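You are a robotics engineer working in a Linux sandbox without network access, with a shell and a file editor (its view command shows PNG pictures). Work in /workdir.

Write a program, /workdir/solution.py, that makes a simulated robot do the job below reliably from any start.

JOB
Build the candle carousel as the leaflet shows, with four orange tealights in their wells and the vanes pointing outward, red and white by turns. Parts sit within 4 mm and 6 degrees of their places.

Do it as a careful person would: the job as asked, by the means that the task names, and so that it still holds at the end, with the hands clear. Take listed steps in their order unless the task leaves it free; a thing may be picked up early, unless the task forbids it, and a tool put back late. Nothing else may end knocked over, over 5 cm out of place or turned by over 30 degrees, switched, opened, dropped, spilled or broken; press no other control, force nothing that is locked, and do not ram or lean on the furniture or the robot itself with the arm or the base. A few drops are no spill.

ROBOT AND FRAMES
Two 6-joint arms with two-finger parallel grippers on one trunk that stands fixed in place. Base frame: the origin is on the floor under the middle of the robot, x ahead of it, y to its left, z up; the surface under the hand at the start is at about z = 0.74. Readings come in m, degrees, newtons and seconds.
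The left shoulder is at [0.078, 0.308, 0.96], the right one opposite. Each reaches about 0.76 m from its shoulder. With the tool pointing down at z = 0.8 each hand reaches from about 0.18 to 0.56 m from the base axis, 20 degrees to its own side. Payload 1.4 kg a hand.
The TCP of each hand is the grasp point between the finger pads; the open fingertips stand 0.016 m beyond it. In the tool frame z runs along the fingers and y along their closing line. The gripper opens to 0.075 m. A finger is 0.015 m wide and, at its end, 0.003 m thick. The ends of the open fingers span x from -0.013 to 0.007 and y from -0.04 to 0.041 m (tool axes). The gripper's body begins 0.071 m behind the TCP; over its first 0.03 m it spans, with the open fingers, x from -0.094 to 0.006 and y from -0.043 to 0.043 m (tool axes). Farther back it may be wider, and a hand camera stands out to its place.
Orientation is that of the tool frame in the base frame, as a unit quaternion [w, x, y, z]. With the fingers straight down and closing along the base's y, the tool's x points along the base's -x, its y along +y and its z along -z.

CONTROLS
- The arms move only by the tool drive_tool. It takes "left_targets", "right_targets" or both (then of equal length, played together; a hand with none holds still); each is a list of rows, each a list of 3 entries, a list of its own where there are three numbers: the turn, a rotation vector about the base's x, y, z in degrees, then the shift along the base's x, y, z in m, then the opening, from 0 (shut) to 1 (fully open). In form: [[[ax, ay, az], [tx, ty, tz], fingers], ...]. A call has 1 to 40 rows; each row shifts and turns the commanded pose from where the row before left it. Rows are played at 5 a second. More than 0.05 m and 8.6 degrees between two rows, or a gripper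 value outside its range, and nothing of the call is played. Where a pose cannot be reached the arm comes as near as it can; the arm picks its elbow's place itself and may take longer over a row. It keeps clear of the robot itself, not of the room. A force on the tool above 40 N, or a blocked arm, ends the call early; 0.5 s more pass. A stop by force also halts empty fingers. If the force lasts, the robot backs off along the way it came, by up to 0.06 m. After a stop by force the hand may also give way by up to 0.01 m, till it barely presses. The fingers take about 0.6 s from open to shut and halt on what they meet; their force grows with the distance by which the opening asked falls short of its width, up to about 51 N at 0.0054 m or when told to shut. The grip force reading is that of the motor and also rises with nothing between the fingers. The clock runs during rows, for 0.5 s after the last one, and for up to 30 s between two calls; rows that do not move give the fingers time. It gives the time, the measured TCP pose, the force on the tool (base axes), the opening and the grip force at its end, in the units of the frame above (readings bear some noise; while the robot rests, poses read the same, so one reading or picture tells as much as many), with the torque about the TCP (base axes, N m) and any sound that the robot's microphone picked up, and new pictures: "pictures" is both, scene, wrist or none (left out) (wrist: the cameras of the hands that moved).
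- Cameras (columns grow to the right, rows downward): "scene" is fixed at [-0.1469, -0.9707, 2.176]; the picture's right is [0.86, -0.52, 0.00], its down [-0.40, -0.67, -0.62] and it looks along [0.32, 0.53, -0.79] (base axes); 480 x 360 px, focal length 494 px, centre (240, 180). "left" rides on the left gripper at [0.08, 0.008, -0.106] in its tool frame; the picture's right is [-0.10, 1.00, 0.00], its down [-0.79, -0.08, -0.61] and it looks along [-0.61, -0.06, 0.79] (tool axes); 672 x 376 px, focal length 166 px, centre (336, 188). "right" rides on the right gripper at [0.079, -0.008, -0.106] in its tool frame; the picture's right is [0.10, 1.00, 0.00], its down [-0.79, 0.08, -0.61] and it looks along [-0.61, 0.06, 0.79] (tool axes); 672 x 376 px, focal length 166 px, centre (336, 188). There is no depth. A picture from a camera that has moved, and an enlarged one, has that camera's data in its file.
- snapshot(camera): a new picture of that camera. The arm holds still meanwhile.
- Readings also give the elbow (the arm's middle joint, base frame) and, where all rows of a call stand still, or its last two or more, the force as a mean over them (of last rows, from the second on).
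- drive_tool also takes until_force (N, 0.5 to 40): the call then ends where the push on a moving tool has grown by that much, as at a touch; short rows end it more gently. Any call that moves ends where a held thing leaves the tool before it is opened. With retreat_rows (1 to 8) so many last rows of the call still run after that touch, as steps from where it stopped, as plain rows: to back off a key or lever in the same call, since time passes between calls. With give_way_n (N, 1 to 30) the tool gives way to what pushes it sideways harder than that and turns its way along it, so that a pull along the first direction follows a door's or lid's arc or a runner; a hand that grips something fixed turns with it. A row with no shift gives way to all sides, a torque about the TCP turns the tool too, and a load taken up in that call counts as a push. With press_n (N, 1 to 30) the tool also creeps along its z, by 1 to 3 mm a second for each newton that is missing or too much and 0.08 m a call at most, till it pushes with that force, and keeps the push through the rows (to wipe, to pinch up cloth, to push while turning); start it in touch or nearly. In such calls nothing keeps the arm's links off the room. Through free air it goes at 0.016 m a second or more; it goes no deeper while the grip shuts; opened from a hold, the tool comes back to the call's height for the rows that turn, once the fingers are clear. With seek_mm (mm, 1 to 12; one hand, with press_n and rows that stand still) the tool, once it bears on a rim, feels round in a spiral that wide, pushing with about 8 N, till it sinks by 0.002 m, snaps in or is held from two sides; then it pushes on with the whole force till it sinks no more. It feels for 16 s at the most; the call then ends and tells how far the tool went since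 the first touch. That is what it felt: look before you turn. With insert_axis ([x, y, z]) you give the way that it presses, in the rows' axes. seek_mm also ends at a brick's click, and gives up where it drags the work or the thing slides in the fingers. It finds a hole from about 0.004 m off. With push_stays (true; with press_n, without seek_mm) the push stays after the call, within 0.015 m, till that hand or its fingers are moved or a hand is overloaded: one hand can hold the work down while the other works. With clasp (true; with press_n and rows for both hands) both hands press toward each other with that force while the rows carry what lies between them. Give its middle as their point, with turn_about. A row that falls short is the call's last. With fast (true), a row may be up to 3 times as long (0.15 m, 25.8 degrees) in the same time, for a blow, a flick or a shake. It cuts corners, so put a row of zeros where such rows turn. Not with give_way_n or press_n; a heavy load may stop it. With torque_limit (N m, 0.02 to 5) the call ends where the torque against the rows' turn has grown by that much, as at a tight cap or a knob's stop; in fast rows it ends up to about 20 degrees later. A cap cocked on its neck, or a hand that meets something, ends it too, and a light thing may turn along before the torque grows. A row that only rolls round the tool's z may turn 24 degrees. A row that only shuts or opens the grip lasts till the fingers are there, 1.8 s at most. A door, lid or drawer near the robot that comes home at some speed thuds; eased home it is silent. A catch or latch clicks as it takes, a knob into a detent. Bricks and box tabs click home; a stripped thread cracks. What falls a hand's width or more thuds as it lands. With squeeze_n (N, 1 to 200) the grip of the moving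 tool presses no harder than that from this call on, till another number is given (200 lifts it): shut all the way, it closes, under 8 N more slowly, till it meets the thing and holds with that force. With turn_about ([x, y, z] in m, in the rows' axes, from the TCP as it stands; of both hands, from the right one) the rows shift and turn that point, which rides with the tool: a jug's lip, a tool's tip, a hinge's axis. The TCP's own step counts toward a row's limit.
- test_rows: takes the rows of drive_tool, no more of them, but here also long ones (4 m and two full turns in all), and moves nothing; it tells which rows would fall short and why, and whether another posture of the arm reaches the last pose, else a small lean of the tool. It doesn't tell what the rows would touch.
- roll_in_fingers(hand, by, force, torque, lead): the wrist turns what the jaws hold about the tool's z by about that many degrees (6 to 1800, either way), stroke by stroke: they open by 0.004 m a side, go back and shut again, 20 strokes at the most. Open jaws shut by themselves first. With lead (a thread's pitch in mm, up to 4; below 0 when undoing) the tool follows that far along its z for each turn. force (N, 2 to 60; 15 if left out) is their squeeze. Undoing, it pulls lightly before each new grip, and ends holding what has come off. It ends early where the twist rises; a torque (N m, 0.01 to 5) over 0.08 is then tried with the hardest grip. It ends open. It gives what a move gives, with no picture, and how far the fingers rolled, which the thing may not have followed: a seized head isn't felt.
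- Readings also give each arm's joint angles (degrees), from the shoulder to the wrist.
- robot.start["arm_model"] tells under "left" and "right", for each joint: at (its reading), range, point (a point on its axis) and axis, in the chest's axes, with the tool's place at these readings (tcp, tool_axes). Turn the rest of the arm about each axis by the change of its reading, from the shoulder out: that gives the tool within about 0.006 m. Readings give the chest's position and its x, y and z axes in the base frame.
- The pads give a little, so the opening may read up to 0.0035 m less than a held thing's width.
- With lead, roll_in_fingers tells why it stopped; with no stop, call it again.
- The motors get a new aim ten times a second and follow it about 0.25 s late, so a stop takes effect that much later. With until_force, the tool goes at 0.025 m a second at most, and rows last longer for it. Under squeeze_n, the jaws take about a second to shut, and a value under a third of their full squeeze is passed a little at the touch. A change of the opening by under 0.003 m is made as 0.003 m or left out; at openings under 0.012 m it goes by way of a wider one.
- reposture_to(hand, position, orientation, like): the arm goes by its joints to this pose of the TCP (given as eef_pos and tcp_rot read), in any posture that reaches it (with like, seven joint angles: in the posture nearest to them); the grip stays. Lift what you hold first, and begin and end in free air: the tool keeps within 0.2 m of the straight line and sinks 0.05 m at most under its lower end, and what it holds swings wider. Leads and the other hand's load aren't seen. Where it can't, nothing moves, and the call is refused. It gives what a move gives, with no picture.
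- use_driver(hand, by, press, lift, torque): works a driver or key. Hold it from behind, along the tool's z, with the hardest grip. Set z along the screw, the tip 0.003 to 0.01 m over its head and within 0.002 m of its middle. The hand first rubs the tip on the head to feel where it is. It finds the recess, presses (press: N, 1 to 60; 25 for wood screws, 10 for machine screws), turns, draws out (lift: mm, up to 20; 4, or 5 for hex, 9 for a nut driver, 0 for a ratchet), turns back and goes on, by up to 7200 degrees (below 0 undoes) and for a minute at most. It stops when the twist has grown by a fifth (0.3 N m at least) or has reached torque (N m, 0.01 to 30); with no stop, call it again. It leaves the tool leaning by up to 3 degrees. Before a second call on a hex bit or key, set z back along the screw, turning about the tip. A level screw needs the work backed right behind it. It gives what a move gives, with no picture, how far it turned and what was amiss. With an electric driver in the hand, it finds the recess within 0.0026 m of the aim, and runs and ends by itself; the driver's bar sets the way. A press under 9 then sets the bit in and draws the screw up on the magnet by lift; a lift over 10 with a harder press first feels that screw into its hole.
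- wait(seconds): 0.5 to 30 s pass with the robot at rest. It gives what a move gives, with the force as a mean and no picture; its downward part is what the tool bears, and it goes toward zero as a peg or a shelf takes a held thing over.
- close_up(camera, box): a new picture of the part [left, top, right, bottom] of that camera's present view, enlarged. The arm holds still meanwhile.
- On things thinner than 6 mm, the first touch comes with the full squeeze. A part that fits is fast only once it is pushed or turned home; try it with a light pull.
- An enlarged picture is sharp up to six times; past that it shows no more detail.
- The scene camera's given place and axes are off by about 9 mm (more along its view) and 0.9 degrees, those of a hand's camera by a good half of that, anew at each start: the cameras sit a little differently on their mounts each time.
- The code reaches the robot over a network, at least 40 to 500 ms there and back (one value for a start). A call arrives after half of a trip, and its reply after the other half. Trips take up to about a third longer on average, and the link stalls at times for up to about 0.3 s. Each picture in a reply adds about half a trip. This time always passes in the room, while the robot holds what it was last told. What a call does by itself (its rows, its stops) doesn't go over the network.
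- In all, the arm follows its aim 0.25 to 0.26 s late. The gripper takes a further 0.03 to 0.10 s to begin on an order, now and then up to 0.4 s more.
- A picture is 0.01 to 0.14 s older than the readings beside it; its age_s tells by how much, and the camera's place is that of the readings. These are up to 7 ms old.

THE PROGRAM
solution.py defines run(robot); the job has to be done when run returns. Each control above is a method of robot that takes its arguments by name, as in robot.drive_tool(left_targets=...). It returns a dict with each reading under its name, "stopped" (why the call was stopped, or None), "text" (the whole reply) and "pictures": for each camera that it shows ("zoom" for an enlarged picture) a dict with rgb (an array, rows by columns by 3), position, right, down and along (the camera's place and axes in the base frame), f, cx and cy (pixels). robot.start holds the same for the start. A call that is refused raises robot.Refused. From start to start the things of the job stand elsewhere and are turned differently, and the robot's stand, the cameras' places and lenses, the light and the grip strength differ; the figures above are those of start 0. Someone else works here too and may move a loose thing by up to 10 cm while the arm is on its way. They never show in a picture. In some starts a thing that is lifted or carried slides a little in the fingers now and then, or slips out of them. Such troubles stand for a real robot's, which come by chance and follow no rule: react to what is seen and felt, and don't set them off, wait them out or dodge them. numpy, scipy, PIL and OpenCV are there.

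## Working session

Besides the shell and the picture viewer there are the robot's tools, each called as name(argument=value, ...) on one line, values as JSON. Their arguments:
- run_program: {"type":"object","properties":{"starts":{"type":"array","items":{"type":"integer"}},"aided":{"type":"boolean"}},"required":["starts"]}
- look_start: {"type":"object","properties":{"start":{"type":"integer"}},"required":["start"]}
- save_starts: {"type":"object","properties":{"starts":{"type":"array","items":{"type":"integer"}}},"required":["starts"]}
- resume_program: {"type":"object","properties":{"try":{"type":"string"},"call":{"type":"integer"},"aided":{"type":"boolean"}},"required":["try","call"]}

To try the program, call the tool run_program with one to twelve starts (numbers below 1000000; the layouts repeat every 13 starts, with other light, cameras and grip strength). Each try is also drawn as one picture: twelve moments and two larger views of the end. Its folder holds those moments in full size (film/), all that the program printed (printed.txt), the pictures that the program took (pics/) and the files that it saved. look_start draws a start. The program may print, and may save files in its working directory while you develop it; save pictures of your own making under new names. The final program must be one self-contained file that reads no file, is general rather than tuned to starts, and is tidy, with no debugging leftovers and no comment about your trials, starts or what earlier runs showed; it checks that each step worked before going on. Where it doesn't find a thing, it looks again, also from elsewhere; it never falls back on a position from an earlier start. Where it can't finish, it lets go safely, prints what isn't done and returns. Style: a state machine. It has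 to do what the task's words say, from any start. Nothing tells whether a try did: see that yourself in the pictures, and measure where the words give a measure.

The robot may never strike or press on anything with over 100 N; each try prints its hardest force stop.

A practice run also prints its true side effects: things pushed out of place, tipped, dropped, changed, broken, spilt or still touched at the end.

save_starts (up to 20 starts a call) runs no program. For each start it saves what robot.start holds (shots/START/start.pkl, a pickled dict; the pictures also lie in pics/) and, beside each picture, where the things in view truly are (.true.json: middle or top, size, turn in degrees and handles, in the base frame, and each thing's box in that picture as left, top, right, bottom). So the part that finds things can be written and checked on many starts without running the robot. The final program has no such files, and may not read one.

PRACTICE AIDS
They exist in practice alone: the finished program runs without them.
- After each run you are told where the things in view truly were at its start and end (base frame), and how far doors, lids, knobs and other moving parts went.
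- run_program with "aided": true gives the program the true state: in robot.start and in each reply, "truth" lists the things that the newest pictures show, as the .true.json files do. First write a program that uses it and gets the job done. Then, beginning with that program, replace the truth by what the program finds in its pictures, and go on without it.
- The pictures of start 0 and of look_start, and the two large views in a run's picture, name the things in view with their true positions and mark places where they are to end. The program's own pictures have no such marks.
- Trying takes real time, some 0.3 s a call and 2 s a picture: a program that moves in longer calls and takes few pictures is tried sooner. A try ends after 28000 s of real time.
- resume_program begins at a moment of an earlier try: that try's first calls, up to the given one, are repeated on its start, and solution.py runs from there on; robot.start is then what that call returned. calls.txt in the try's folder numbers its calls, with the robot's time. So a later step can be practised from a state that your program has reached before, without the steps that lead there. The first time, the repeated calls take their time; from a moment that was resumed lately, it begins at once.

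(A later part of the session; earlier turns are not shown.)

run_program(starts=[4007,4011,4008,4020,4024,4021,4033,4037,4050,4004,4012,4015], aided=true)

```text
start 4007: the program ran to its end; ended at 1673 s after 1007 calls; force stops 0; side effects: none; picture: runs/039_start4007/film.png
truly, at the start (base frame, m): carousel base middle [0.541, 0.082, 0.753], turned -92.0 degrees; spindle middle [0.606, 0.465, 0.826], turned -94.0 degrees; wooden tree middle [0.51, 0.298, 0.787], turned 170.0 degrees; vane hub middle [0.391, 0.317, 0.764], turned 51.0 degrees; finial middle [0.601, 0.396, 0.786], turned -94.0 degrees; orange tealight middle [0.436, 0.522, 0.753], turned -52.0 degrees; orange tealight middle [0.366, 0.454, 0.753], turned -93.0 degrees; orange tealight middle [0.497, 0.47, 0.756], turned -12.0 degrees; orange tealight middle [0.548, 0.405, 0.756], turned 50.0 degrees; red vane middle [0.378, -0.052, 0.756], turned -22.0 degrees; white vane middle [0.506, -0.086, 0.756], turned -8.0 degrees; red vane middle [0.509, -0.193, 0.765], turned -89.0 degrees; white vane middle [0.429, -0.195, 0.765], turned -89.0 degrees; red vane middle [0.587, -0.08, 0.765], turned -89.0 degrees; white vane middle [0.589, -0.192, 0.765], turned -89.0 degrees; spindle board middle [0.507, 0.394, 0.755], turned -94.0 degrees
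truly, at the end (base frame, m): carousel base middle [0.541, 0.082, 0.753], turned -92.0 degrees; spindle middle [0.541, 0.082, 0.821], turned -118.0 degrees; wooden tree middle [0.541, 0.082, 0.804], turned 143.0 degrees; vane hub middle [0.542, 0.081, 0.894], turned 141.0 degrees; finial middle [0.543, 0.081, 0.924], turned -120.0 degrees; orange tealight middle [0.588, 0.03, 0.767], turned -131.0 degrees; orange tealight middle [0.592, 0.13, 0.767], turned 156.0 degrees; orange tealight middle [0.488, 0.034, 0.767], turned -64.0 degrees; orange tealight middle [0.492, 0.134, 0.767], turned 11.0 degrees; red vane middle [0.552, 0.142, 0.91], turned 81.0 degrees; white vane middle [0.495, 0.12, 0.911], turned 141.0 degrees; red vane middle [0.59, 0.043, 0.909], turned -39.0 degrees; white vane middle [0.6, 0.103, 0.909], turned 21.0 degrees; red vane middle [0.485, 0.059, 0.911], turned -159.0 degrees; white vane middle [0.533, 0.021, 0.91], turned -99.0 degrees; spindle board middle [0.507, 0.394, 0.755], turned -94.0 degrees
SETBACK 316 the tree is not where it was
SETBACK 716 no grip is found for the red vane
SETBACK 757 the red vane sticks in its rack
The carousel is built.

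start 4011: the program ran to its end; ended at 1787 s after 872 calls; force stops 0; side effects: none; picture: runs/039_start4011/film.png
truly, at the start (base frame, m): carousel base middle [0.539, 0.006, 0.753], turned -89.0 degrees; spindle middle [0.617, 0.376, 0.826], turned -94.0 degrees; wooden tree middle [0.597, 0.23, 0.787], turned -94.0 degrees; vane hub middle [0.398, 0.179, 0.76], turned 21.0 degrees; finial middle [0.612, 0.307, 0.786], turned -94.0 degrees; orange tealight middle [0.383, 0.382, 0.754], turned 97.0 degrees; orange tealight middle [0.41, 0.31, 0.756], turned -166.0 degrees; orange tealight middle [0.47, 0.375, 0.756], turned -179.0 degrees; orange tealight middle [0.562, 0.311, 0.756], turned 80.0 degrees; red vane middle [0.355, -0.194, 0.747], turned -121.0 degrees; white vane middle [0.514, -0.187, 0.765], turned -90.0 degrees; red vane middle [0.514, -0.299, 0.765], turned -90.0 degrees; white vane middle [0.434, -0.299, 0.765], turned -90.0 degrees; red vane middle [0.641, -0.141, 0.752], turned 69.0 degrees; white vane middle [0.594, -0.299, 0.765], turned -90.0 degrees; vane board middle [0.51, -0.245, 0.752], turned -90.0 degrees
truly, at the end (base frame, m): carousel base middle [0.539, 0.006, 0.753], turned -89.0 degrees; spindle middle [0.538, 0.006, 0.821], turned -145.0 degrees; wooden tree middle [0.538, 0.006, 0.804], turned -118.0 degrees; vane hub middle [0.538, 0.007, 0.894], turned -134.0 degrees; finial middle [0.538, 0.007, 0.924], turned -138.0 degrees; orange tealight middle [0.489, -0.045, 0.767], turned -32.0 degrees; orange tealight middle [0.587, 0.056, 0.767], turned 171.0 degrees; orange tealight middle [0.487, 0.055, 0.767], turned 141.0 degrees; orange tealight middle [0.589, -0.043, 0.767], turned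 51.0 degrees; red vane middle [0.521, 0.066, 0.909], turned 106.0 degrees; white vane middle [0.581, 0.051, 0.91], turned 46.0 degrees; red vane middle [0.597, -0.007, 0.911], turned -14.0 degrees; white vane middle [0.555, -0.052, 0.911], turned -74.0 degrees; red vane middle [0.495, -0.037, 0.91], turned -134.0 degrees; white vane middle [0.478, 0.022, 0.909], turned 166.0 degrees; vane board middle [0.51, -0.245, 0.752], turned -90.0 degrees
The carousel is built.

start 4008: the program ran to its end; ended at 1899 s after 1032 calls; force stops 0; side effects: none; picture: runs/039_start4008/film.png
truly, at the start (base frame, m): carousel base middle [0.475, 0.121, 0.753], turned 96.0 degrees; spindle middle [0.555, 0.482, 0.826], turned -90.0 degrees; wooden tree middle [0.335, 0.206, 0.758], turned -11.0 degrees; vane hub middle [0.606, 0.328, 0.761], turned -158.0 degrees; finial middle [0.554, 0.413, 0.786], turned -90.0 degrees; orange tealight middle [0.37, 0.508, 0.756], turned 99.0 degrees; orange tealight middle [0.322, 0.426, 0.754], turned -23.0 degrees; orange tealight middle [0.487, 0.482, 0.756], turned -13.0 degrees; orange tealight middle [0.41, 0.401, 0.756], turned -120.0 degrees; red vane middle [0.365, 0.002, 0.753], turned -8.0 degrees; white vane middle [0.464, -0.087, 0.765], turned -90.0 degrees; red vane middle [0.464, -0.199, 0.765], turned -90.0 degrees; white vane middle [0.38, -0.237, 0.752], turned -85.0 degrees; red vane middle [0.612, -0.084, 0.749], turned -109.0 degrees; white vane middle [0.544, -0.199, 0.765], turned -90.0 degrees; spindle board middle [0.46, 0.405, 0.755], turned -90.0 degrees
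truly, at the end (base frame, m): carousel base middle [0.475, 0.121, 0.753], turned 96.0 degrees; spindle middle [0.475, 0.121, 0.821], turned -129.0 degrees; wooden tree middle [0.475, 0.121, 0.804], turned 45.0 degrees; vane hub middle [0.476, 0.122, 0.894], turned 156.0 degrees; finial middle [0.477, 0.122, 0.924], turned -131.0 degrees; orange tealight middle [0.518, 0.176, 0.767], turned 51.0 degrees; orange tealight middle [0.529, 0.077, 0.767], turned -174.0 degrees; orange tealight middle [0.419, 0.165, 0.767], turned -57.0 degrees; orange tealight middle [0.43, 0.066, 0.767], turned -171.0 degrees; red vane middle [0.47, 0.183, 0.91], turned 96.0 degrees; white vane middle [0.42, 0.147, 0.911], turned 156.0 degrees; red vane middle [0.532, 0.097, 0.909], turned -24.0 degrees; white vane middle [0.526, 0.158, 0.909], turned 36.0 degrees; red vane middle [0.427, 0.086, 0.911], turned -144.0 degrees; white vane middle [0.483, 0.061, 0.91], turned -84.0 degrees; spindle board middle [0.46, 0.405, 0.755], turned -90.0 degrees
SETBACK 489 the white vane sticks in its rack
SETBACK 491 no free way for the right arm
SETBACK 815 no grip is found for the red vane
SETBACK 910 the red vane does not go in
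The carousel is built.

start 4020: the program ran to its end; ended at 1719 s after 1013 calls; force stops 0; side effects: none; picture: runs/039_start4020/film.png
truly, at the start (base frame, m): carousel base middle [0.541, 0.082, 0.753], turned -92.0 degrees; spindle middle [0.606, 0.465, 0.826], turned -94.0 degrees; wooden tree middle [0.51, 0.298, 0.787], turned 170.0 degrees; vane hub middle [0.391, 0.317, 0.764], turned 51.0 degrees; finial middle [0.601, 0.396, 0.786], turned -94.0 degrees; orange tealight middle [0.436, 0.522, 0.753], turned -52.0 degrees; orange tealight middle [0.366, 0.454, 0.753], turned -93.0 degrees; orange tealight middle [0.497, 0.47, 0.756], turned -12.0 degrees; orange tealight middle [0.548, 0.405, 0.756], turned 50.0 degrees; red vane middle [0.378, -0.052, 0.756], turned -22.0 degrees; white vane middle [0.506, -0.086, 0.756], turned -8.0 degrees; red vane middle [0.509, -0.193, 0.765], turned -89.0 degrees; white vane middle [0.429, -0.195, 0.765], turned -89.0 degrees; red vane middle [0.587, -0.08, 0.765], turned -89.0 degrees; white vane middle [0.589, -0.192, 0.765], turned -89.0 degrees; spindle board middle [0.507, 0.394, 0.755], turned -94.0 degrees
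truly, at the end (base frame, m): carousel base middle [0.541, 0.082, 0.753], turned -92.0 degrees; spindle middle [0.541, 0.081, 0.821], turned -106.0 degrees; wooden tree middle [0.541, 0.082, 0.804], turned 157.0 degrees; vane hub middle [0.542, 0.081, 0.894], turned 134.0 degrees; finial middle [0.542, 0.08, 0.924], turned -132.0 degrees; orange tealight middle [0.492, 0.134, 0.767], turned -55.0 degrees; orange tealight middle [0.588, 0.03, 0.767], turned 123.0 degrees; orange tealight middle [0.592, 0.13, 0.767], turned -56.0 degrees; orange tealight middle [0.488, 0.034, 0.767], turned -3.0 degrees; red vane middle [0.56, 0.139, 0.91], turned 74.0 degrees; white vane middle [0.5, 0.125, 0.911], turned 134.0 degrees; red vane middle [0.585, 0.036, 0.909], turned -46.0 degrees; white vane middle [0.602, 0.095, 0.91], turned 14.0 degrees; red vane middle [0.483, 0.066, 0.91], turned -166.0 degrees; white vane middle [0.525, 0.022, 0.909], turned -106.0 degrees; spindle board middle [0.507, 0.394, 0.755], turned -94.0 degrees
SETBACK 62 the tealight is not where it was
SETBACK 730 no grip is found for the red vane
SETBACK 770 the red vane sticks in its rack
SETBACK 905 the red vane sticks in its rack
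The carousel is built.

start 4024: the program ran to its end; ended at 1717 s after 856 calls; force stops 0; side effects: none; picture: runs/039_start4024/film.png
truly, at the start (base frame, m): carousel base middle [0.539, 0.006, 0.753], turned -89.0 degrees; spindle middle [0.617, 0.376, 0.826], turned -94.0 degrees; wooden tree middle [0.597, 0.23, 0.787], turned -94.0 degrees; vane hub middle [0.398, 0.179, 0.76], turned 21.0 degrees; finial middle [0.611, 0.307, 0.786], turned -94.0 degrees; orange tealight middle [0.383, 0.383, 0.754], turned 97.0 degrees; orange tealight middle [0.41, 0.31, 0.756], turned -166.0 degrees; orange tealight middle [0.469, 0.375, 0.756], turned -179.0 degrees; orange tealight middle [0.562, 0.311, 0.756], turned 80.0 degrees; red vane middle [0.356, -0.194, 0.747], turned -121.0 degrees; white vane middle [0.514, -0.187, 0.765], turned -90.0 degrees; red vane middle [0.514, -0.299, 0.765], turned -90.0 degrees; white vane middle [0.434, -0.299, 0.765], turned -90.0 degrees; red vane middle [0.641, -0.141, 0.752], turned 69.0 degrees; white vane middle [0.594, -0.299, 0.765], turned -90.0 degrees; spindle board middle [0.517, 0.305, 0.755], turned -94.0 degrees
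truly, at the end (base frame, m): carousel base middle [0.539, 0.006, 0.753], turned -89.0 degrees; spindle middle [0.538, 0.007, 0.821], turned -154.0 degrees; wooden tree middle [0.538, 0.006, 0.804], turned -114.0 degrees; vane hub middle [0.538, 0.008, 0.894], turned -121.0 degrees; finial middle [0.538, 0.008, 0.924], turned -130.0 degrees; orange tealight middle [0.488, 0.056, 0.767], turned -18.0 degrees; orange tealight middle [0.587, 0.057, 0.767], turned 161.0 degrees; orange tealight middle [0.489, -0.044, 0.767], turned 128.0 degrees; orange tealight middle [0.589, -0.044, 0.767], turned 52.0 degrees; red vane middle [0.508, 0.061, 0.909], turned 119.0 degrees; white vane middle [0.57, 0.06, 0.909], turned 59.0 degrees; red vane middle [0.599, 0.007, 0.91], turned -1.0 degrees; white vane middle [0.568, -0.046, 0.911], turned -61.0 degrees; red vane middle [0.506, -0.045, 0.911], turned -121.0 degrees; white vane middle [0.477, 0.009, 0.91], turned 179.0 degrees; vane board middle [0.511, -0.245, 0.752], turned -90.0 degrees
The carousel is built.

start 4021: the program ran to its end; ended at 1903 s after 1037 calls; force stops 0; side effects: none; picture: runs/039_start4021/film.png
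truly, at the start (base frame, m): carousel base middle [0.475, 0.121, 0.753], turned 96.0 degrees; spindle middle [0.555, 0.483, 0.826], turned -90.0 degrees; wooden tree middle [0.335, 0.206, 0.758], turned -11.0 degrees; vane hub middle [0.606, 0.328, 0.761], turned -158.0 degrees; finial middle [0.554, 0.413, 0.786], turned -90.0 degrees; orange tealight middle [0.37, 0.508, 0.756], turned 99.0 degrees; orange tealight middle [0.321, 0.426, 0.754], turned -23.0 degrees; orange tealight middle [0.487, 0.482, 0.756], turned -13.0 degrees; orange tealight middle [0.41, 0.401, 0.756], turned -120.0 degrees; red vane middle [0.365, 0.002, 0.753], turned -8.0 degrees; white vane middle [0.464, -0.087, 0.765], turned -90.0 degrees; red vane middle [0.464, -0.199, 0.765], turned -90.0 degrees; white vane middle [0.38, -0.237, 0.752], turned -85.0 degrees; red vane middle [0.612, -0.084, 0.749], turned -109.0 degrees; white vane middle [0.544, -0.199, 0.765], turned -90.0 degrees; spindle board middle [0.46, 0.405, 0.755], turned -90.0 degrees
truly, at the end (base frame, m): carousel base middle [0.475, 0.121, 0.753], turned 96.0 degrees; spindle middle [0.474, 0.122, 0.821], turned -125.0 degrees; wooden tree middle [0.475, 0.121, 0.804], turned 45.0 degrees; vane hub middle [0.474, 0.122, 0.894], turned -169.0 degrees; finial middle [0.474, 0.122, 0.924], turned -124.0 degrees; orange tealight middle [0.518, 0.176, 0.767], turned 51.0 degrees; orange tealight middle [0.529, 0.077, 0.767], turned -171.0 degrees; orange tealight middle [0.419, 0.166, 0.767], turned -63.0 degrees; orange tealight middle [0.43, 0.067, 0.767], turned -171.0 degrees; red vane middle [0.434, 0.169, 0.909], turned 131.0 degrees; white vane middle [0.414, 0.111, 0.91], turned -169.0 degrees; red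 vane middle [0.534, 0.135, 0.91], turned 11.0 degrees; white vane middle [0.515, 0.077, 0.911], turned -49.0 degrees; red vane middle [0.455, 0.065, 0.911], turned -109.0 degrees; white vane middle [0.494, 0.181, 0.909], turned 71.0 degrees; spindle board middle [0.46, 0.405, 0.755], turned -90.0 degrees
SETBACK 882 no grip is found for the red vane
The carousel is built.

start 4033: the program ran to its end; ended at 4194 s after 1946 calls; force stops 0; side effects: none; picture: runs/039_start4033/film.png
truly, at the start (base frame, m): carousel base middle [0.541, 0.082, 0.753], turned -92.0 degrees; spindle middle [0.606, 0.465, 0.826], turned -94.0 degrees; wooden tree middle [0.51, 0.298, 0.787], turned 170.0 degrees; vane hub middle [0.391, 0.317, 0.764], turned 51.0 degrees; finial middle [0.601, 0.396, 0.786], turned -94.0 degrees; orange tealight middle [0.436, 0.522, 0.753], turned -52.0 degrees; orange tealight middle [0.366, 0.454, 0.753], turned -93.0 degrees; orange tealight middle [0.497, 0.47, 0.756], turned -12.0 degrees; orange tealight middle [0.548, 0.405, 0.756], turned 50.0 degrees; red vane middle [0.378, -0.052, 0.756], turned -22.0 degrees; white vane middle [0.506, -0.086, 0.756], turned -8.0 degrees; red vane middle [0.509, -0.193, 0.765], turned -89.0 degrees; white vane middle [0.429, -0.195, 0.765], turned -89.0 degrees; red vane middle [0.587, -0.08, 0.765], turned -89.0 degrees; white vane middle [0.589, -0.192, 0.765], turned -89.0 degrees; spindle board middle [0.507, 0.394, 0.755], turned -94.0 degrees
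truly, at the end (base frame, m): carousel base middle [0.553, 0.097, 0.753], turned -101.0 degrees; spindle middle [0.553, 0.096, 0.821], turned -153.0 degrees; wooden tree middle [0.553, 0.096, 0.804], turned 141.0 degrees; vane hub middle [0.554, 0.096, 0.894], turned 118.0 degrees; finial middle [0.554, 0.095, 0.924], turned -128.0 degrees; orange tealight middle [0.592, 0.037, 0.767], turned -140.0 degrees; orange tealight middle [0.513, 0.156, 0.767], turned -167.0 degrees; orange tealight middle [0.611, 0.136, 0.767], turned -55.0 degrees; orange tealight middle [0.496, 0.058, 0.771], turned -4.0 degrees; red vane middle [0.615, 0.093, 0.909], turned -2.0 degrees; white vane middle [0.582, 0.041, 0.909], turned -62.0 degrees; red vane middle [0.521, 0.043, 0.91], turned -122.0 degrees; white vane middle [0.587, 0.147, 0.91], turned 58.0 degrees; red vane middle [0.526, 0.15, 0.911], turned 118.0 degrees; white vane middle [0.493, 0.098, 0.911], turned 178.0 degrees; spindle board middle [0.507, 0.394, 0.755], turned -94.0 degrees
SETBACK 691 no grip is found for the red vane
SETBACK 735 the right arm was stopped: stopped in row 26 (right hand): the held thing left the tool; the commanded pose is now the measured one
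SETBACK 792 the white vane is not where it was
SETBACK 817 the hub is not where it was
SETBACK 835 the hub is not where it was
SETBACK 856 the hub is not where it was
SETBACK 965 the white vane does not go in
SETBACK 1052 the white vane cannot be lined up with its place
SETBACK 1064 the white vane had to be laid down
SETBACK 1314 the tealight does not sit in its place
SETBACK 1325 the tealight is not where it was
SETBACK 1381 the tealight does not sit in its place
SETBACK 1386 the tealight is not where it was
SETBACK 1439 the tealight does not sit in its place
SETBACK 1458 the tealight is not where it was
SETBACK 1509 the tealight does not sit in its place
SETBACK 1518 no way is found to take or push the tealight
SETBACK 1528 the tealight is not where it was
SETBACK 1579 the tealight does not sit in its place
SETBACK 1592 no way is found to take or push the tealight
SETBACK 1604 the tealight is not where it was
SETBACK 1655 the tealight does not sit in its place
SETBACK 1662 the tealight is not where it was
SETBACK 1731 the tealight does not sit in its place
SETBACK 1738 the tealight is not where it was
SETBACK 1807 the tealight does not sit in its place
SETBACK 1814 the tealight is not where it was
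SETBACK 1871 the tealight does not sit in its place
SETBACK 1878 no way is found to take or push the tealight
SETBACK 1884 the tealight is not where it was
The carousel is built.

start 4037: the program ran to its end; ended at 1647 s after 951 calls; force stops 0; side effects: none; picture: runs/039_start4037/film.png
truly, at the start (base frame, m): carousel base middle [0.539, 0.006, 0.753], turned -89.0 degrees; spindle middle [0.617, 0.376, 0.826], turned -94.0 degrees; wooden tree middle [0.597, 0.23, 0.787], turned -94.0 degrees; vane hub middle [0.398, 0.179, 0.76], turned 21.0 degrees; finial middle [0.611, 0.307, 0.786], turned -94.0 degrees; orange tealight middle [0.383, 0.383, 0.754], turned 97.0 degrees; orange tealight middle [0.41, 0.31, 0.756], turned -166.0 degrees; orange tealight middle [0.469, 0.375, 0.756], turned -179.0 degrees; orange tealight middle [0.562, 0.311, 0.756], turned 80.0 degrees; red vane middle [0.356, -0.194, 0.747], turned -121.0 degrees; white vane middle [0.514, -0.187, 0.765], turned -90.0 degrees; red vane middle [0.514, -0.299, 0.765], turned -90.0 degrees; white vane middle [0.434, -0.299, 0.765], turned -90.0 degrees; red vane middle [0.641, -0.141, 0.752], turned 69.0 degrees; white vane middle [0.594, -0.299, 0.765], turned -90.0 degrees; spindle board middle [0.517, 0.305, 0.755], turned -94.0 degrees
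truly, at the end (base frame, m): carousel base middle [0.539, 0.006, 0.753], turned -89.0 degrees; spindle middle [0.539, 0.006, 0.821], turned -118.0 degrees; wooden tree middle [0.539, 0.006, 0.804], turned -121.0 degrees; vane hub middle [0.54, 0.005, 0.894], turned 131.0 degrees; finial middle [0.541, 0.005, 0.924], turned -137.0 degrees; orange tealight middle [0.588, 0.057, 0.767], turned -23.0 degrees; orange tealight middle [0.489, -0.044, 0.767], turned 148.0 degrees; orange tealight middle [0.488, 0.056, 0.767], turned 142.0 degrees; orange tealight middle [0.589, -0.043, 0.767], turned 53.0 degrees; red vane middle [0.521, -0.053, 0.91], turned -109.0 degrees; white vane middle [0.581, -0.041, 0.909], turned -49.0 degrees; red vane middle [0.501, 0.052, 0.911], turned 131.0 degrees; white vane middle [0.561, 0.063, 0.91], turned 71.0 degrees; red vane middle [0.601, 0.017, 0.908], turned 11.0 degrees; white vane middle [0.481, -0.007, 0.911], turned -169.0 degrees; vane board middle [0.508, -0.245, 0.752], turned -90.0 degrees
SETBACK 666 the white vane does not go in
SETBACK 853 the white vane does not go in
The carousel is built.

start 4050: the program ran to its end; ended at 1867 s after 1016 calls; force stops 0; side effects: none; picture: runs/039_start4050/film.png
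truly, at the start (base frame, m): carousel base middle [0.539, 0.006, 0.753], turned -89.0 degrees; spindle middle [0.617, 0.376, 0.826], turned -94.0 degrees; wooden tree middle [0.597, 0.23, 0.787], turned -94.0 degrees; vane hub middle [0.398, 0.179, 0.76], turned 21.0 degrees; finial middle [0.612, 0.307, 0.786], turned -94.0 degrees; orange tealight middle [0.383, 0.382, 0.754], turned 97.0 degrees; orange tealight middle [0.41, 0.31, 0.756], turned -166.0 degrees; orange tealight middle [0.47, 0.375, 0.756], turned -179.0 degrees; orange tealight middle [0.562, 0.311, 0.756], turned 80.0 degrees; red vane middle [0.355, -0.194, 0.747], turned -121.0 degrees; white vane middle [0.514, -0.187, 0.765], turned -90.0 degrees; red vane middle [0.514, -0.299, 0.765], turned -90.0 degrees; white vane middle [0.434, -0.299, 0.765], turned -90.0 degrees; red vane middle [0.641, -0.141, 0.752], turned 69.0 degrees; white vane middle [0.594, -0.299, 0.765], turned -90.0 degrees; spindle board middle [0.517, 0.305, 0.755], turned -94.0 degrees
truly, at the end (base frame, m): carousel base middle [0.539, 0.006, 0.753], turned -89.0 degrees; spindle middle [0.539, 0.006, 0.821], turned -152.0 degrees; wooden tree middle [0.539, 0.006, 0.804], turned -117.0 degrees; vane hub middle [0.54, 0.007, 0.894], turned -175.0 degrees; finial middle [0.541, 0.007, 0.924], turned -141.0 degrees; orange tealight middle [0.487, 0.056, 0.767], turned -5.0 degrees; orange tealight middle [0.588, 0.057, 0.767], turned 158.0 degrees; orange tealight middle [0.489, -0.044, 0.767], turned 126.0 degrees; orange tealight middle [0.589, -0.043, 0.767], turned 56.0 degrees; red vane middle [0.567, 0.062, 0.909], turned 65.0 degrees; white vane middle [0.602, 0.012, 0.909], turned 5.0 degrees; red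 vane middle [0.575, -0.044, 0.91], turned -55.0 degrees; white vane middle [0.506, 0.057, 0.91], turned 125.0 degrees; red vane middle [0.479, 0.002, 0.911], turned -175.0 degrees; white vane middle [0.514, -0.049, 0.911], turned -115.0 degrees; vane board middle [0.509, -0.245, 0.752], turned -90.0 degrees
The carousel is built.

start 4004: the program ran to its end; ended at 1457 s after 882 calls; force stops 0; side effects: none; picture: runs/039_start4004/film.png
truly, at the start (base frame, m): carousel base middle [0.471, -0.081, 0.753], turned -163.0 degrees; spindle middle [0.581, 0.295, 0.826], turned -88.0 degrees; wooden tree middle [0.393, 0.147, 0.787], turned 177.0 degrees; vane hub middle [0.504, 0.146, 0.764], turned 6.0 degrees; finial middle [0.583, 0.225, 0.786], turned -88.0 degrees; orange tealight middle [0.347, 0.252, 0.753], turned 85.0 degrees; orange tealight middle [0.413, 0.207, 0.756], turned 8.0 degrees; orange tealight middle [0.472, 0.322, 0.756], turned -46.0 degrees; orange tealight middle [0.535, 0.232, 0.756], turned -134.0 degrees; red vane middle [0.364, -0.262, 0.756], turned 18.0 degrees; white vane middle [0.467, -0.268, 0.765], turned -92.0 degrees; red vane middle [0.464, -0.38, 0.765], turned -92.0 degrees; white vane middle [0.309, -0.376, 0.751], turned 139.0 degrees; red vane middle [0.556, -0.3, 0.752], turned 175.0 degrees; white vane middle [0.544, -0.383, 0.765], turned -92.0 degrees; vane board middle [0.461, -0.326, 0.752], turned -92.0 degrees
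truly, at the end (base frame, m): carousel base middle [0.471, -0.081, 0.753], turned -163.0 degrees; spindle middle [0.471, -0.081, 0.821], turned -136.0 degrees; wooden tree middle [0.471, -0.081, 0.804], turned 141.0 degrees; vane hub middle [0.472, -0.081, 0.894], turned -45.0 degrees; finial middle [0.473, -0.081, 0.924], turned -124.0 degrees; orange tealight middle [0.437, -0.143, 0.767], turned 116.0 degrees; orange tealight middle [0.503, -0.018, 0.767], turned -17.0 degrees; orange tealight middle [0.408, -0.048, 0.767], turned -97.0 degrees; orange tealight middle [0.533, -0.113, 0.767], turned -168.0 degrees; red vane middle [0.488, -0.021, 0.91], turned 76.0 degrees; white vane middle [0.429, -0.038, 0.911], turned 136.0 degrees; red vane middle [0.516, -0.124, 0.909], turned -45.0 degrees; white vane middle [0.457, -0.14, 0.91], turned -105.0 degrees; red vane middle [0.413, -0.097, 0.911], turned -165.0 degrees; white vane middle [0.532, -0.064, 0.909], turned 15.0 degrees; vane board middle [0.463, -0.326, 0.752], turned -92.0 degrees
The carousel is built.

start 4012: the program ran to its end; ended at 1560 s after 962 calls; force stops 0; side effects: none; picture: runs/039_start4012/film.png
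truly, at the start (base frame, m): carousel base middle [0.454, 0.103, 0.753], turned -68.0 degrees; spindle middle [0.555, 0.433, 0.826], turned -90.0 degrees; wooden tree middle [0.641, 0.27, 0.773], turned -177.0 degrees; vane hub middle [0.456, 0.289, 0.764], turned -90.0 degrees; finial middle [0.554, 0.363, 0.786], turned -90.0 degrees; orange tealight middle [0.321, 0.447, 0.754], turned -44.0 degrees; orange tealight middle [0.378, 0.298, 0.756], turned 74.0 degrees; orange tealight middle [0.447, 0.437, 0.756], turned -136.0 degrees; orange tealight middle [0.485, 0.358, 0.756], turned 24.0 degrees; red vane middle [0.341, -0.098, 0.752], turned -77.0 degrees; white vane middle [0.457, -0.122, 0.765], turned -87.0 degrees; red vane middle [0.462, -0.234, 0.765], turned -87.0 degrees; white vane middle [0.383, -0.238, 0.765], turned -87.0 degrees; red vane middle [0.626, -0.119, 0.749], turned -83.0 degrees; white vane middle [0.542, -0.23, 0.765], turned -87.0 degrees; spindle board middle [0.46, 0.355, 0.755], turned -90.0 degrees
truly, at the end (base frame, m): carousel base middle [0.454, 0.103, 0.753], turned -68.0 degrees; spindle middle [0.455, 0.103, 0.821], turned -130.0 degrees; wooden tree middle [0.455, 0.103, 0.804], turned 142.0 degrees; vane hub middle [0.456, 0.103, 0.894], turned -47.0 degrees; finial middle [0.456, 0.103, 0.924], turned -125.0 degrees; orange tealight middle [0.518, 0.076, 0.767], turned 168.0 degrees; orange tealight middle [0.426, 0.039, 0.767], turned 40.0 degrees; orange tealight middle [0.482, 0.168, 0.767], turned -176.0 degrees; orange tealight middle [0.389, 0.132, 0.767], turned -17.0 degrees; red vane middle [0.516, 0.117, 0.909], turned 13.0 degrees; white vane middle [0.498, 0.059, 0.909], turned -47.0 degrees;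 red vane middle [0.438, 0.044, 0.91], turned -107.0 degrees; white vane middle [0.474, 0.162, 0.91], turned 73.0 degrees; red vane middle [0.414, 0.147, 0.911], turned 133.0 degrees; white vane middle [0.396, 0.089, 0.911], turned -167.0 degrees; spindle board middle [0.46, 0.355, 0.755], turned -90.0 degrees
The carousel is built.

start 4015: the program ran to its end; ended at 1512 s after 875 calls; force stops 0; side effects: none; picture: runs/039_start4015/film.png
truly, at the start (base frame, m): carousel base middle [0.511, 0.042, 0.753], turned -4.0 degrees; spindle middle [0.638, 0.372, 0.826], turned -87.0 degrees; wooden tree middle [0.644, 0.22, 0.787], turned -67.0 degrees; vane hub middle [0.531, 0.189, 0.764], turned -127.0 degrees; finial middle [0.641, 0.302, 0.786], turned -87.0 degrees; orange tealight middle [0.436, 0.378, 0.756], turned -26.0 degrees; orange tealight middle [0.443, 0.24, 0.756], turned -32.0 degrees; orange tealight middle [0.568, 0.393, 0.756], turned 149.0 degrees; orange tealight middle [0.547, 0.298, 0.756], turned 133.0 degrees; red vane middle [0.391, -0.117, 0.752], turned 77.0 degrees; white vane middle [0.514, -0.187, 0.765], turned -90.0 degrees; red vane middle [0.514, -0.299, 0.765], turned -90.0 degrees; white vane middle [0.413, -0.259, 0.762], turned -67.0 degrees; red vane middle [0.656, -0.173, 0.752], turned -32.0 degrees; white vane middle [0.594, -0.299, 0.765], turned -90.0 degrees; vane board middle [0.51, -0.245, 0.752], turned -90.0 degrees
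truly, at the end (base frame, m): carousel base middle [0.511, 0.042, 0.753], turned -4.0 degrees; spindle middle [0.511, 0.043, 0.821], turned -119.0 degrees; wooden tree middle [0.511, 0.042, 0.804], turned -95.0 degrees; vane hub middle [0.511, 0.043, 0.894], turned -170.0 degrees; finial middle [0.511, 0.043, 0.924], turned -121.0 degrees; orange tealight middle [0.464, 0.096, 0.767], turned -64.0 degrees; orange tealight middle [0.557, -0.011, 0.767], turned -62.0 degrees; orange tealight middle [0.457, -0.003, 0.767], turned 109.0 degrees; orange tealight middle [0.564, 0.089, 0.767], turned 103.0 degrees; red vane middle [0.532, 0.101, 0.91], turned 70.0 degrees; white vane middle [0.472, 0.091, 0.91], turned 130.0 degrees; red vane middle [0.55, -0.004, 0.91], turned -50.0 degrees; white vane middle [0.571, 0.054, 0.91], turned 10.0 degrees; red vane middle [0.45, 0.033, 0.91], turned -170.0 degrees; white vane middle [0.489, -0.014, 0.91], turned -110.0 degrees; vane board middle [0.511, -0.245, 0.752], turned -90.0 degrees
SETBACK 69 the tealight is not where it was
SETBACK 207 the tealight is not where it was
The carousel is built.
```

```bash
cd /workdir && cat nt.sh && W=200 ./nt.sh 039_start4033 686 800 "steer|fit|track|measure" | head -120
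```

```text
#!/bin/bash
# nt.sh run from to [exclude-regex]
awk -v a=$2 -v b=${3:-99999} '($1+0>=a && $1+0<=b) || (/^   / && p) {p=1; print; next} {p=0}' runs/$1/notes.txt | grep -v -E "^[0-9]+ (${4:-move|nudge})" | sed -E 's/ +/ /g; s/\[ /[/g; s/ \]/]/g; s/F None//; s/clock None//' | cut -c1-${W:-210}
686 nudge [0. 0.14 0. 0. -0. 0.] [0.03 0.29 0.09 -0.03 -0.02 -0.02] [0 1 0 0 0 0]
687 nudge [0. -0.21 0. 0. -0. 0.] [0.01 -0.01 -0.23 0.18 0.03 -0.] [0 0 0 0 0 0]
688 move left [3.4 -6.43 10.33 -10.32 10.53 20.96] [-0.01 -0.18 0.3 -0.35 -0.02 -0.19]
689 move left [-1.33 -4.4 -0.11 4.94 -0.63 -1.2] [-0.02 0.13 -0.06 0.08 -0.01 -0.06]
690 move left [12.28 1.52 -15.61 12.87 19.88 -26.79] [-0.06 0.03 -0.33 0.29 -0.15 0.07]
691 rotor [1.85 -1.7 -0.36 -2.26 -1.03 -1.67]
691 state PICK red vane  real 1514 cpu 75
691 setback no grip is found for the red vane
691 state RECOVER red vane  real 1514 cpu 76
694 move right [34.37 54.39 -38.37 -21.67 -33.16 69.74] [-0.04 0.3 -0.52 0.41 0.08 -0.35]
695 rotor [1.53 -1.97 -1. -2.94 -1.19 -2.23]
695 state CHOOSE red vane  real 1525 cpu 77
695 state LOCATE red vane  real 1525 cpu 77
696 move left [-44.68 -36.7 35.65 22.22 -3.08 45.02] [0.04 0.25 -0.5 0.08 -0.02 -0.05]
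697 move right [-0.45 4.18 6.86 -38.92 23.49 -23.05] [0.07 -0.14 0.3 -0.31 0.06 0.04]
698 inspect red vane 0 0.94
699 move right [6.06 -4.89 18.4 -23.34 2.27 -114.38] [-0.06 0.07 -0.29 0.21 -0.01 -0.02]
700 inspect red vane 0.93 0.93
700 settle -2.3
700 things 
 red vane [581.64 -76.06 765.79] z[-0. -0.04 1.] yaw -89 true[588. -80. 765.] d[-6.36 3.94 0.79] yaw -89.0 tilt 2
702 state PLAN red vane  real 1547 cpu 80
702 plan red vane 2 12.11 30
702 state TURN_ROTOR red vane  real 1551 cpu 82
702 fork left 30 30
703 move right [-39.79 -54.3 14.36 83.7 7.45 68.08] [0.17 0.11 -0.17 0.03 0.1 0.13]
705 move left [29.46 37.49 -22.82 -31.76 -22.23 -28.33] [0.07 -0.1 0.11 -0.22 -0.08 0.11]
707 move left [1.44 2.38 0.34 -3.05 0.31 1.29] [-0.01 -0.02 0.3 0.34 -0.03 0.1]
709 move left [0.6 1.57 0.05 -2.67 0.29 0.58] [-0.1 0.32 -0.06 0.57 -0.16 0.01]
710 nudge [0. -0.27 0. -0.54 0. 0.] [-0.02 -0.12 -0.05 -0.33 -0.01 0.01] [0 0 0 0 0 0]
711 nudge [0. -0. 0. -0.23 -0.31 0.] [0.03 0.05 0.04 -0.4 -0.09 -0.01] [0 0 0 1 0 0]
712 nudge [0. -0.15 0. 0. -0. 0.] [0.01 -0.09 -0.07 0.13 -0. 0.01] [0 0 0 0 0 0]
713 move left [6.4 -4.3 6.13 -6.06 19.12 31.76] [-0.02 0.17 -0.23 0.17 -0.13 -0.15]
714 move left [-0.28 -4.89 0.36 4.64 -0.13 -0.22] [-0.02 -0.07 -0.04 -0.24 -0.06 -0.17]
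715 move left [11.5 7.83 -18.02 8.15 35.29 -18.97] [0.01 -0.15 0.02 0.27 -0.1 -0.15]
716 rotor [1.37 -1.84 -0.85 -3.02 -1.51 -2.41]
716 state PICK red vane  real 1605 cpu 83
717 move left [-49.32 -40.29 34.5 30.36 -31.95 14.12] [0.05 -0.15 0.02 -0.35 0.13 0.17]
719 move right [33.96 70.38 -48.2 -31.11 -28.28 -68.74] [0.04 -0.04 0.02 -0.24 -0.09 0.04]
721 move right [1.11 3.06 -1.78 -1.4 0.35 0.92] [0. -0.22 0.63 -0.41 0.04 -0.13]
723 move right [0.8 2.35 -2.17 -0.44 0.16 0.9] [-0.02 -0.01 0.12 -0.54 0.18 0.38]
724 nudge [0. 0. -0. 0.28 -0. 0.] [-0.09 0.02 -0.02 0.16 -0.02 -0.04] [0 0 0 0 0 0]
725 nudge [0. 0. -0. 0. -0.28 0.] [0.07 -0.04 -0. 0. -0.01 0.02] [0 0 0 0 0 0]
725 grasp right red vane err(tool) [-0.16 0.91 -0.07 -0.3 -0.04 -0.23] q [20.83 66.46 49.36 44.89 62.34 -67.32] G [22.68 -1.47 18.47] [-0.5 0.12 -0.86]
726 width 7.9 9.1
727 move right [0.01 -2.08 -3.97 6.07 -0.01 -0.01] [-0.01 1.1 0.51 0.15 0.12 0.03]
729 move left [50.04 34.95 -20.38 -32. -8.7 25.89] [0.06 -0.01 -0.14 -0.03 -0.07 -0.01]
733 move right [0.02 -0.79 -3.01 3.82 -0. -0.01] [0.08 0.68 -0.77 1.1 0.02 -0.09]
733 state CARRY red vane clock 1328.2 real 1656 cpu 84
733 carry 5.7 hand over
734 move left [-50.04 -35.05 20.26 32.14 8.26 -26.31] [0.16 0.01 -0.03 -0.33 -0.06 0.14]
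735 setback the right arm was stopped: stopped in row 26 (right hand): the held thing left the tool; the commanded pose is now the measured one
735 state RECOVER red vane clock 1339.5 real 1683 cpu 85
739 move right [-41.76 -32.98 -9.79 107.19 16.63 -48.8] [-0.04 -0.14 -0.21 -0.15 0.08 -0.41]
740 move left [15.79 54.22 -30.78 -17.78 -5.36 14.22] [-0.01 0.15 -0.04 0.11 -0.01 0.01]
741 base again 0
742 move left [24.69 -17.61 -5.94 -2.12 28.83 -14.19] [-0.01 -0.24 0.14 -0.17 0.02 -0.15]
744 move left [-2.6 13.09 -10.92 -2.94 -17.32 81.62] [-0.05 0.21 -0.49 -0.27 0.13 0.17]
745 rotor [-3.22 -3.81 -3.15 -3.73 -3.55 -3.69]
746 move left [1.22 -15.98 20.82 -13.31 -15.67 -160.94] [-0.07 0.02 0.16 -0.22 0.03 0.03]
747 state CHOOSE red vane  real 1727 cpu 93
748 move left [8.92 11.03 -5.72 11.42 -2.06 115.01] [0.07 -0.01 0.02 0.28 0.17 -0.23]
749 find racked red vane 0.06
749 find racked red vane 0.0
749 find racked red vane 0.0
749 find racked red vane 0.0
749 find racked red vane 0.0
749 find racked red vane 0.16
749 find red vane 0.68 [0.69 -0.32 0.75]
749 find red vane 0.61 [0.57 0.02 0.78]
749 find red vane 0.51 [0.53 0. 0.79]
749 find red vane 0.7 [0.69 -0.31 0.76]
750 move left [-1.16 2.16 9.52 -18.07 9.26 -10.24] [0.04 0.05 -0.29 0.18 0.11 0.01]
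751 find racked red vane 0.0
751 find racked red vane 0.03
751 find racked red vane 0.05
751 find racked red vane 0.0
751 find racked red vane 0.0
751 find racked red vane 0.0
751 find red vane 0.41 [0.51 0. 0.77]
751 find red vane 0.45 [0.55 0.01 0.76]
752 move left [4.92 -8.47 -16.13 38.34 15.5 -84.73] [-0.07 -0.1 -0. 0.08 0. -0.01]
753 find racked red vane 0.0
753 find racked red vane 0.0
753 find racked red vane 0.0
753 find racked red vane 0.0
753 find racked red vane 0.0
753 find racked red vane 0.0
753 find red vane 0.61 [0.68 0.16 0.76]
753 find red vane 0.56 [0.66 0.13 0.77]
753 find red vane 0.58 [0.69 -0.33 0.77]
753 find red vane 0.59 [0.68 0.01 0.77]
754 move left [-52.68 -38.35 39.93 5.02 -13.28 59.41] [-0.06 -0.21 0.15 -0.2 0.09 -0.13]
755 move right [36.69 4.3 14.77 -50.83 5.48 -80.34] [0.43 0.04 0.24 -0.16 0.81 -0.09]
756 find racked red vane 0.0
756 find racked red vane 0.0
756 find racked red vane 0.0
756 find racked red vane 0.0
756 find racked red vane 0.0
756 find racked red vane 0.0
756 find red vane 0.6 [0.68 -0.3 0.77]
756 find red vane 0.74 [0.55 0.12 0.79]
756 find red vane 0.57 [0.74 0.29 0.77]
756 find red vane 0.59 [0.79 -0.28 0.77]
757 move right [0.63 18.28 -8.96 31.81 -5.01 37.87] [0.17 0.15 0.07 -0.48 0.41 0.06]
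758 find racked red vane 0.0
758 find racked red vane 0.06
758 find racked red vane 0.0
758 find racked red vane 0.0
758 find racked red vane 0.0
758 find racked red vane 0.0
758 find red vane 0.6 [0.73 -0.28 0.77]
758 find red vane 0.62 [0.65 -0.31 0.77]
758 find red vane 0.63 [0.65 -0.31 0.77]
759 move right [6.42 15.82 -28.83 8.95 -11.28 -22.06] [0.21 0.15 0.05 -0.32 0.38 -0.08]
760 find racked red vane 0.0
760 find racked red vane 0.0
760 find racked red vane 0.0
760 find racked red vane 0.0
760 find racked red vane 0.0
```

View /workdir/runs/039_start4033/film.png

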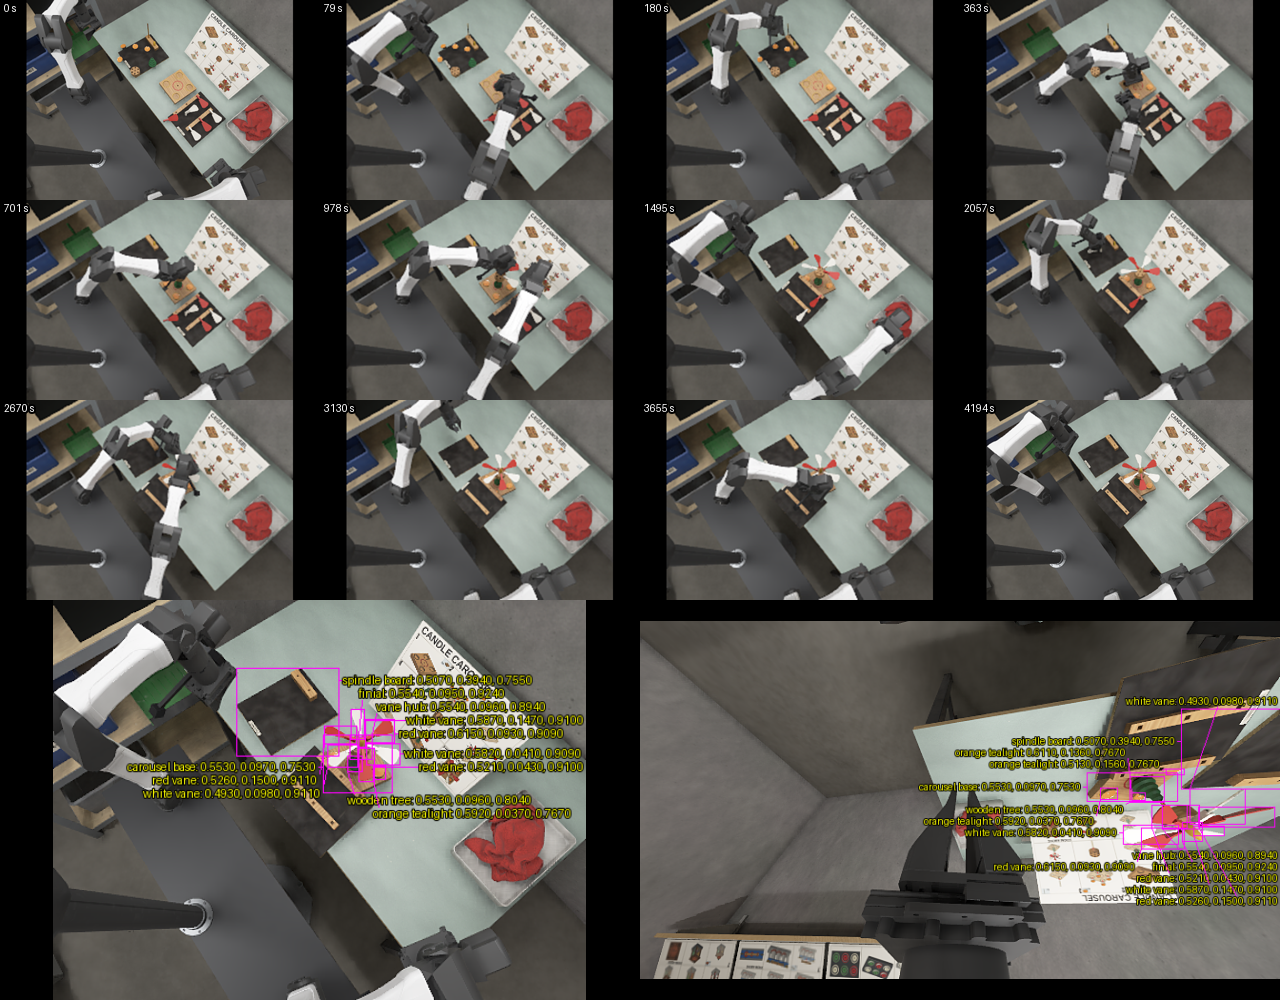

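```bash
cd /workdir && cat rp.py | head -80; ./py rp.py 039_start4033 722,728,730,732 raw; grep -n -E "^(72[5-9]|73[0-6])[^0-9]" runs/039_start4033/calls.txt | cut -c1-250
```

```text
"""Offline replay: rp.replay(run, upto, hook) runs the try's own solution.py on its log."""
from dev import *
import io,os
class Done(BaseException): pass
def entries(run):
    out=[]
    with open(run+'/log.pkl','rb') as f:
        while True:
            try: out.append(pickle.load(f))
            except Exception: break
    return out
def dec(rep):
    rep=dict(rep); rep['pictures']={c:{**p,'rgb':cv2.imdecode(p['rgb'],1)[...,::-1].copy()} for c,p in rep['pictures'].items()}; return rep
class Refused(Exception): pass
class Player:
    Refused=Refused
    def __init__(s,L,n,upto): s.L={e[0]:e for e in L}; s.n=n; s.upto=upto; s.truth={}; s.last={}; s.start=dec(L[0][3])
    def __getattr__(s,name):
        if name.startswith('_'): raise AttributeError(name)
        def call(**k):
            s.n+=1
            if s.n>s.upto or s.n>max(s.L): raise Done()
            if s.n not in s.L: raise Refused('replayed')
            e=s.L[s.n]
            if e[1]!=name: print('DESYNC',s.n,e[1],name); raise Done()
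            rep=dec(e[3]); s.last=rep
            if rep.get('truth'): s.truth=rep['truth']
            return rep
        return call
def path(run): return run if '/' in str(run) else (f'runs/{run}' if '_' in str(run) else glob.glob(f'runs/{int(run):03d}_*')[0])
def module(run,own=True):
    import types
    m=types.ModuleType('sol'); sys.modules['sol']=m
    exec(compile(open(path(run)+'/solution.py' if own else 'solution.py').read(),'solution.py','exec'),m.__dict__); return m
def checkpoints(run): return sorted(int(os.path.basename(f)[3:-4]) for f in glob.glob(path(run)+'/cp_*.pkl'))
def replay(run,first,upto,hook=None,own=True,quiet=True,m=None):
    m=m or module(run,own); n=max(c for c in checkpoints(run) if c<first or c==min(checkpoints(run)))
    m.Dev.robot=Player(entries(path(run)),n,upto); m.Dev.out=io.StringIO() if quiet else sys.stdout
    job,state=m.restore(f'{path(run)}/cp_{n}.pkl'); m.Dev.job=job; m.Dev.robot.start=m.Dev.first
    m.Dev.hook=lambda tag,*a: hook and hook(m,m.Dev.robot.n,tag,*a)
    try: job.run(getattr(job,state))
    except Done: pass
    return m,job
def overlays(run,calls,own=True):
    ims={}
    def hook(m,n,tag,*a):
        if n in calls and tag in('measure','fit','inspect','track','find'):
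            fr=sys._getframe(3); view=fr.f_locals.get('view'); sc=m.Dev.job.scene
            ims[n]=(view,[(t.shape,t.T) for t in sc.things if t.known]+[(m.jaws(x.width),x.T) for x in sc.arms],view.C.copy())
    for n in calls:
        if n not in ims: m,job=replay(run,n,max(c for c in calls if c<n+25),hook,own)
    out=[]
    for n in calls:
        if n not in ims: continue
        view,items,C=ims[n]; view.C=C; im=np.clip(view.rgb,0,255).astype(np.uint8).copy()
        for k,it in enumerate(items):
            _,P,uv,nn,tone,ol=view.edge_points(*it,[b for b in items if b is not it])
            for p in uv: cv2.circle(im,tuple(int(x) for x in p*16),14,[(0,255,0),(0,255,255),(255,0,255),(0,0,255)][k%4],-1,cv2.LINE_AA,4)
        out.append((n,im))
    return out
if __name__=='__main__':
    run=sys.argv[1]; calls=[int(x) for x in sys.argv[2].split(',')]; mode=sys.argv[3] if len(sys.argv)>3 else 'over'
    if mode=='raw':
        L={e[0]:e for e in entries(path(run))}; out=[(n,list(dec(L[n][3])['pictures'].values())[0]['rgb']) for n in calls]
    else: out=overlays(run,calls)
    k=len(out); show([i for n,i in out],1 if k==1 else 2 if k<=6 else 3,1.0 if k<=6 else 0.7,[str(n) for n,i in out])
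725:725 1311.9 s drive_tool
726:726 1314.5 s drive_tool
727:727 1317.9 s drive_tool
728:728 1318.0 s close_up
729:729 1322.9 s drive_tool
730:730 1323.0 s close_up
731:731 1325.2 s drive_tool
732:732 1325.3 s close_up
733:733 1328.2 s drive_tool
734:734 1333.2 s drive_tool
735:735 1339.5 s drive_tool
736:736 1340.6 s drive_tool
```

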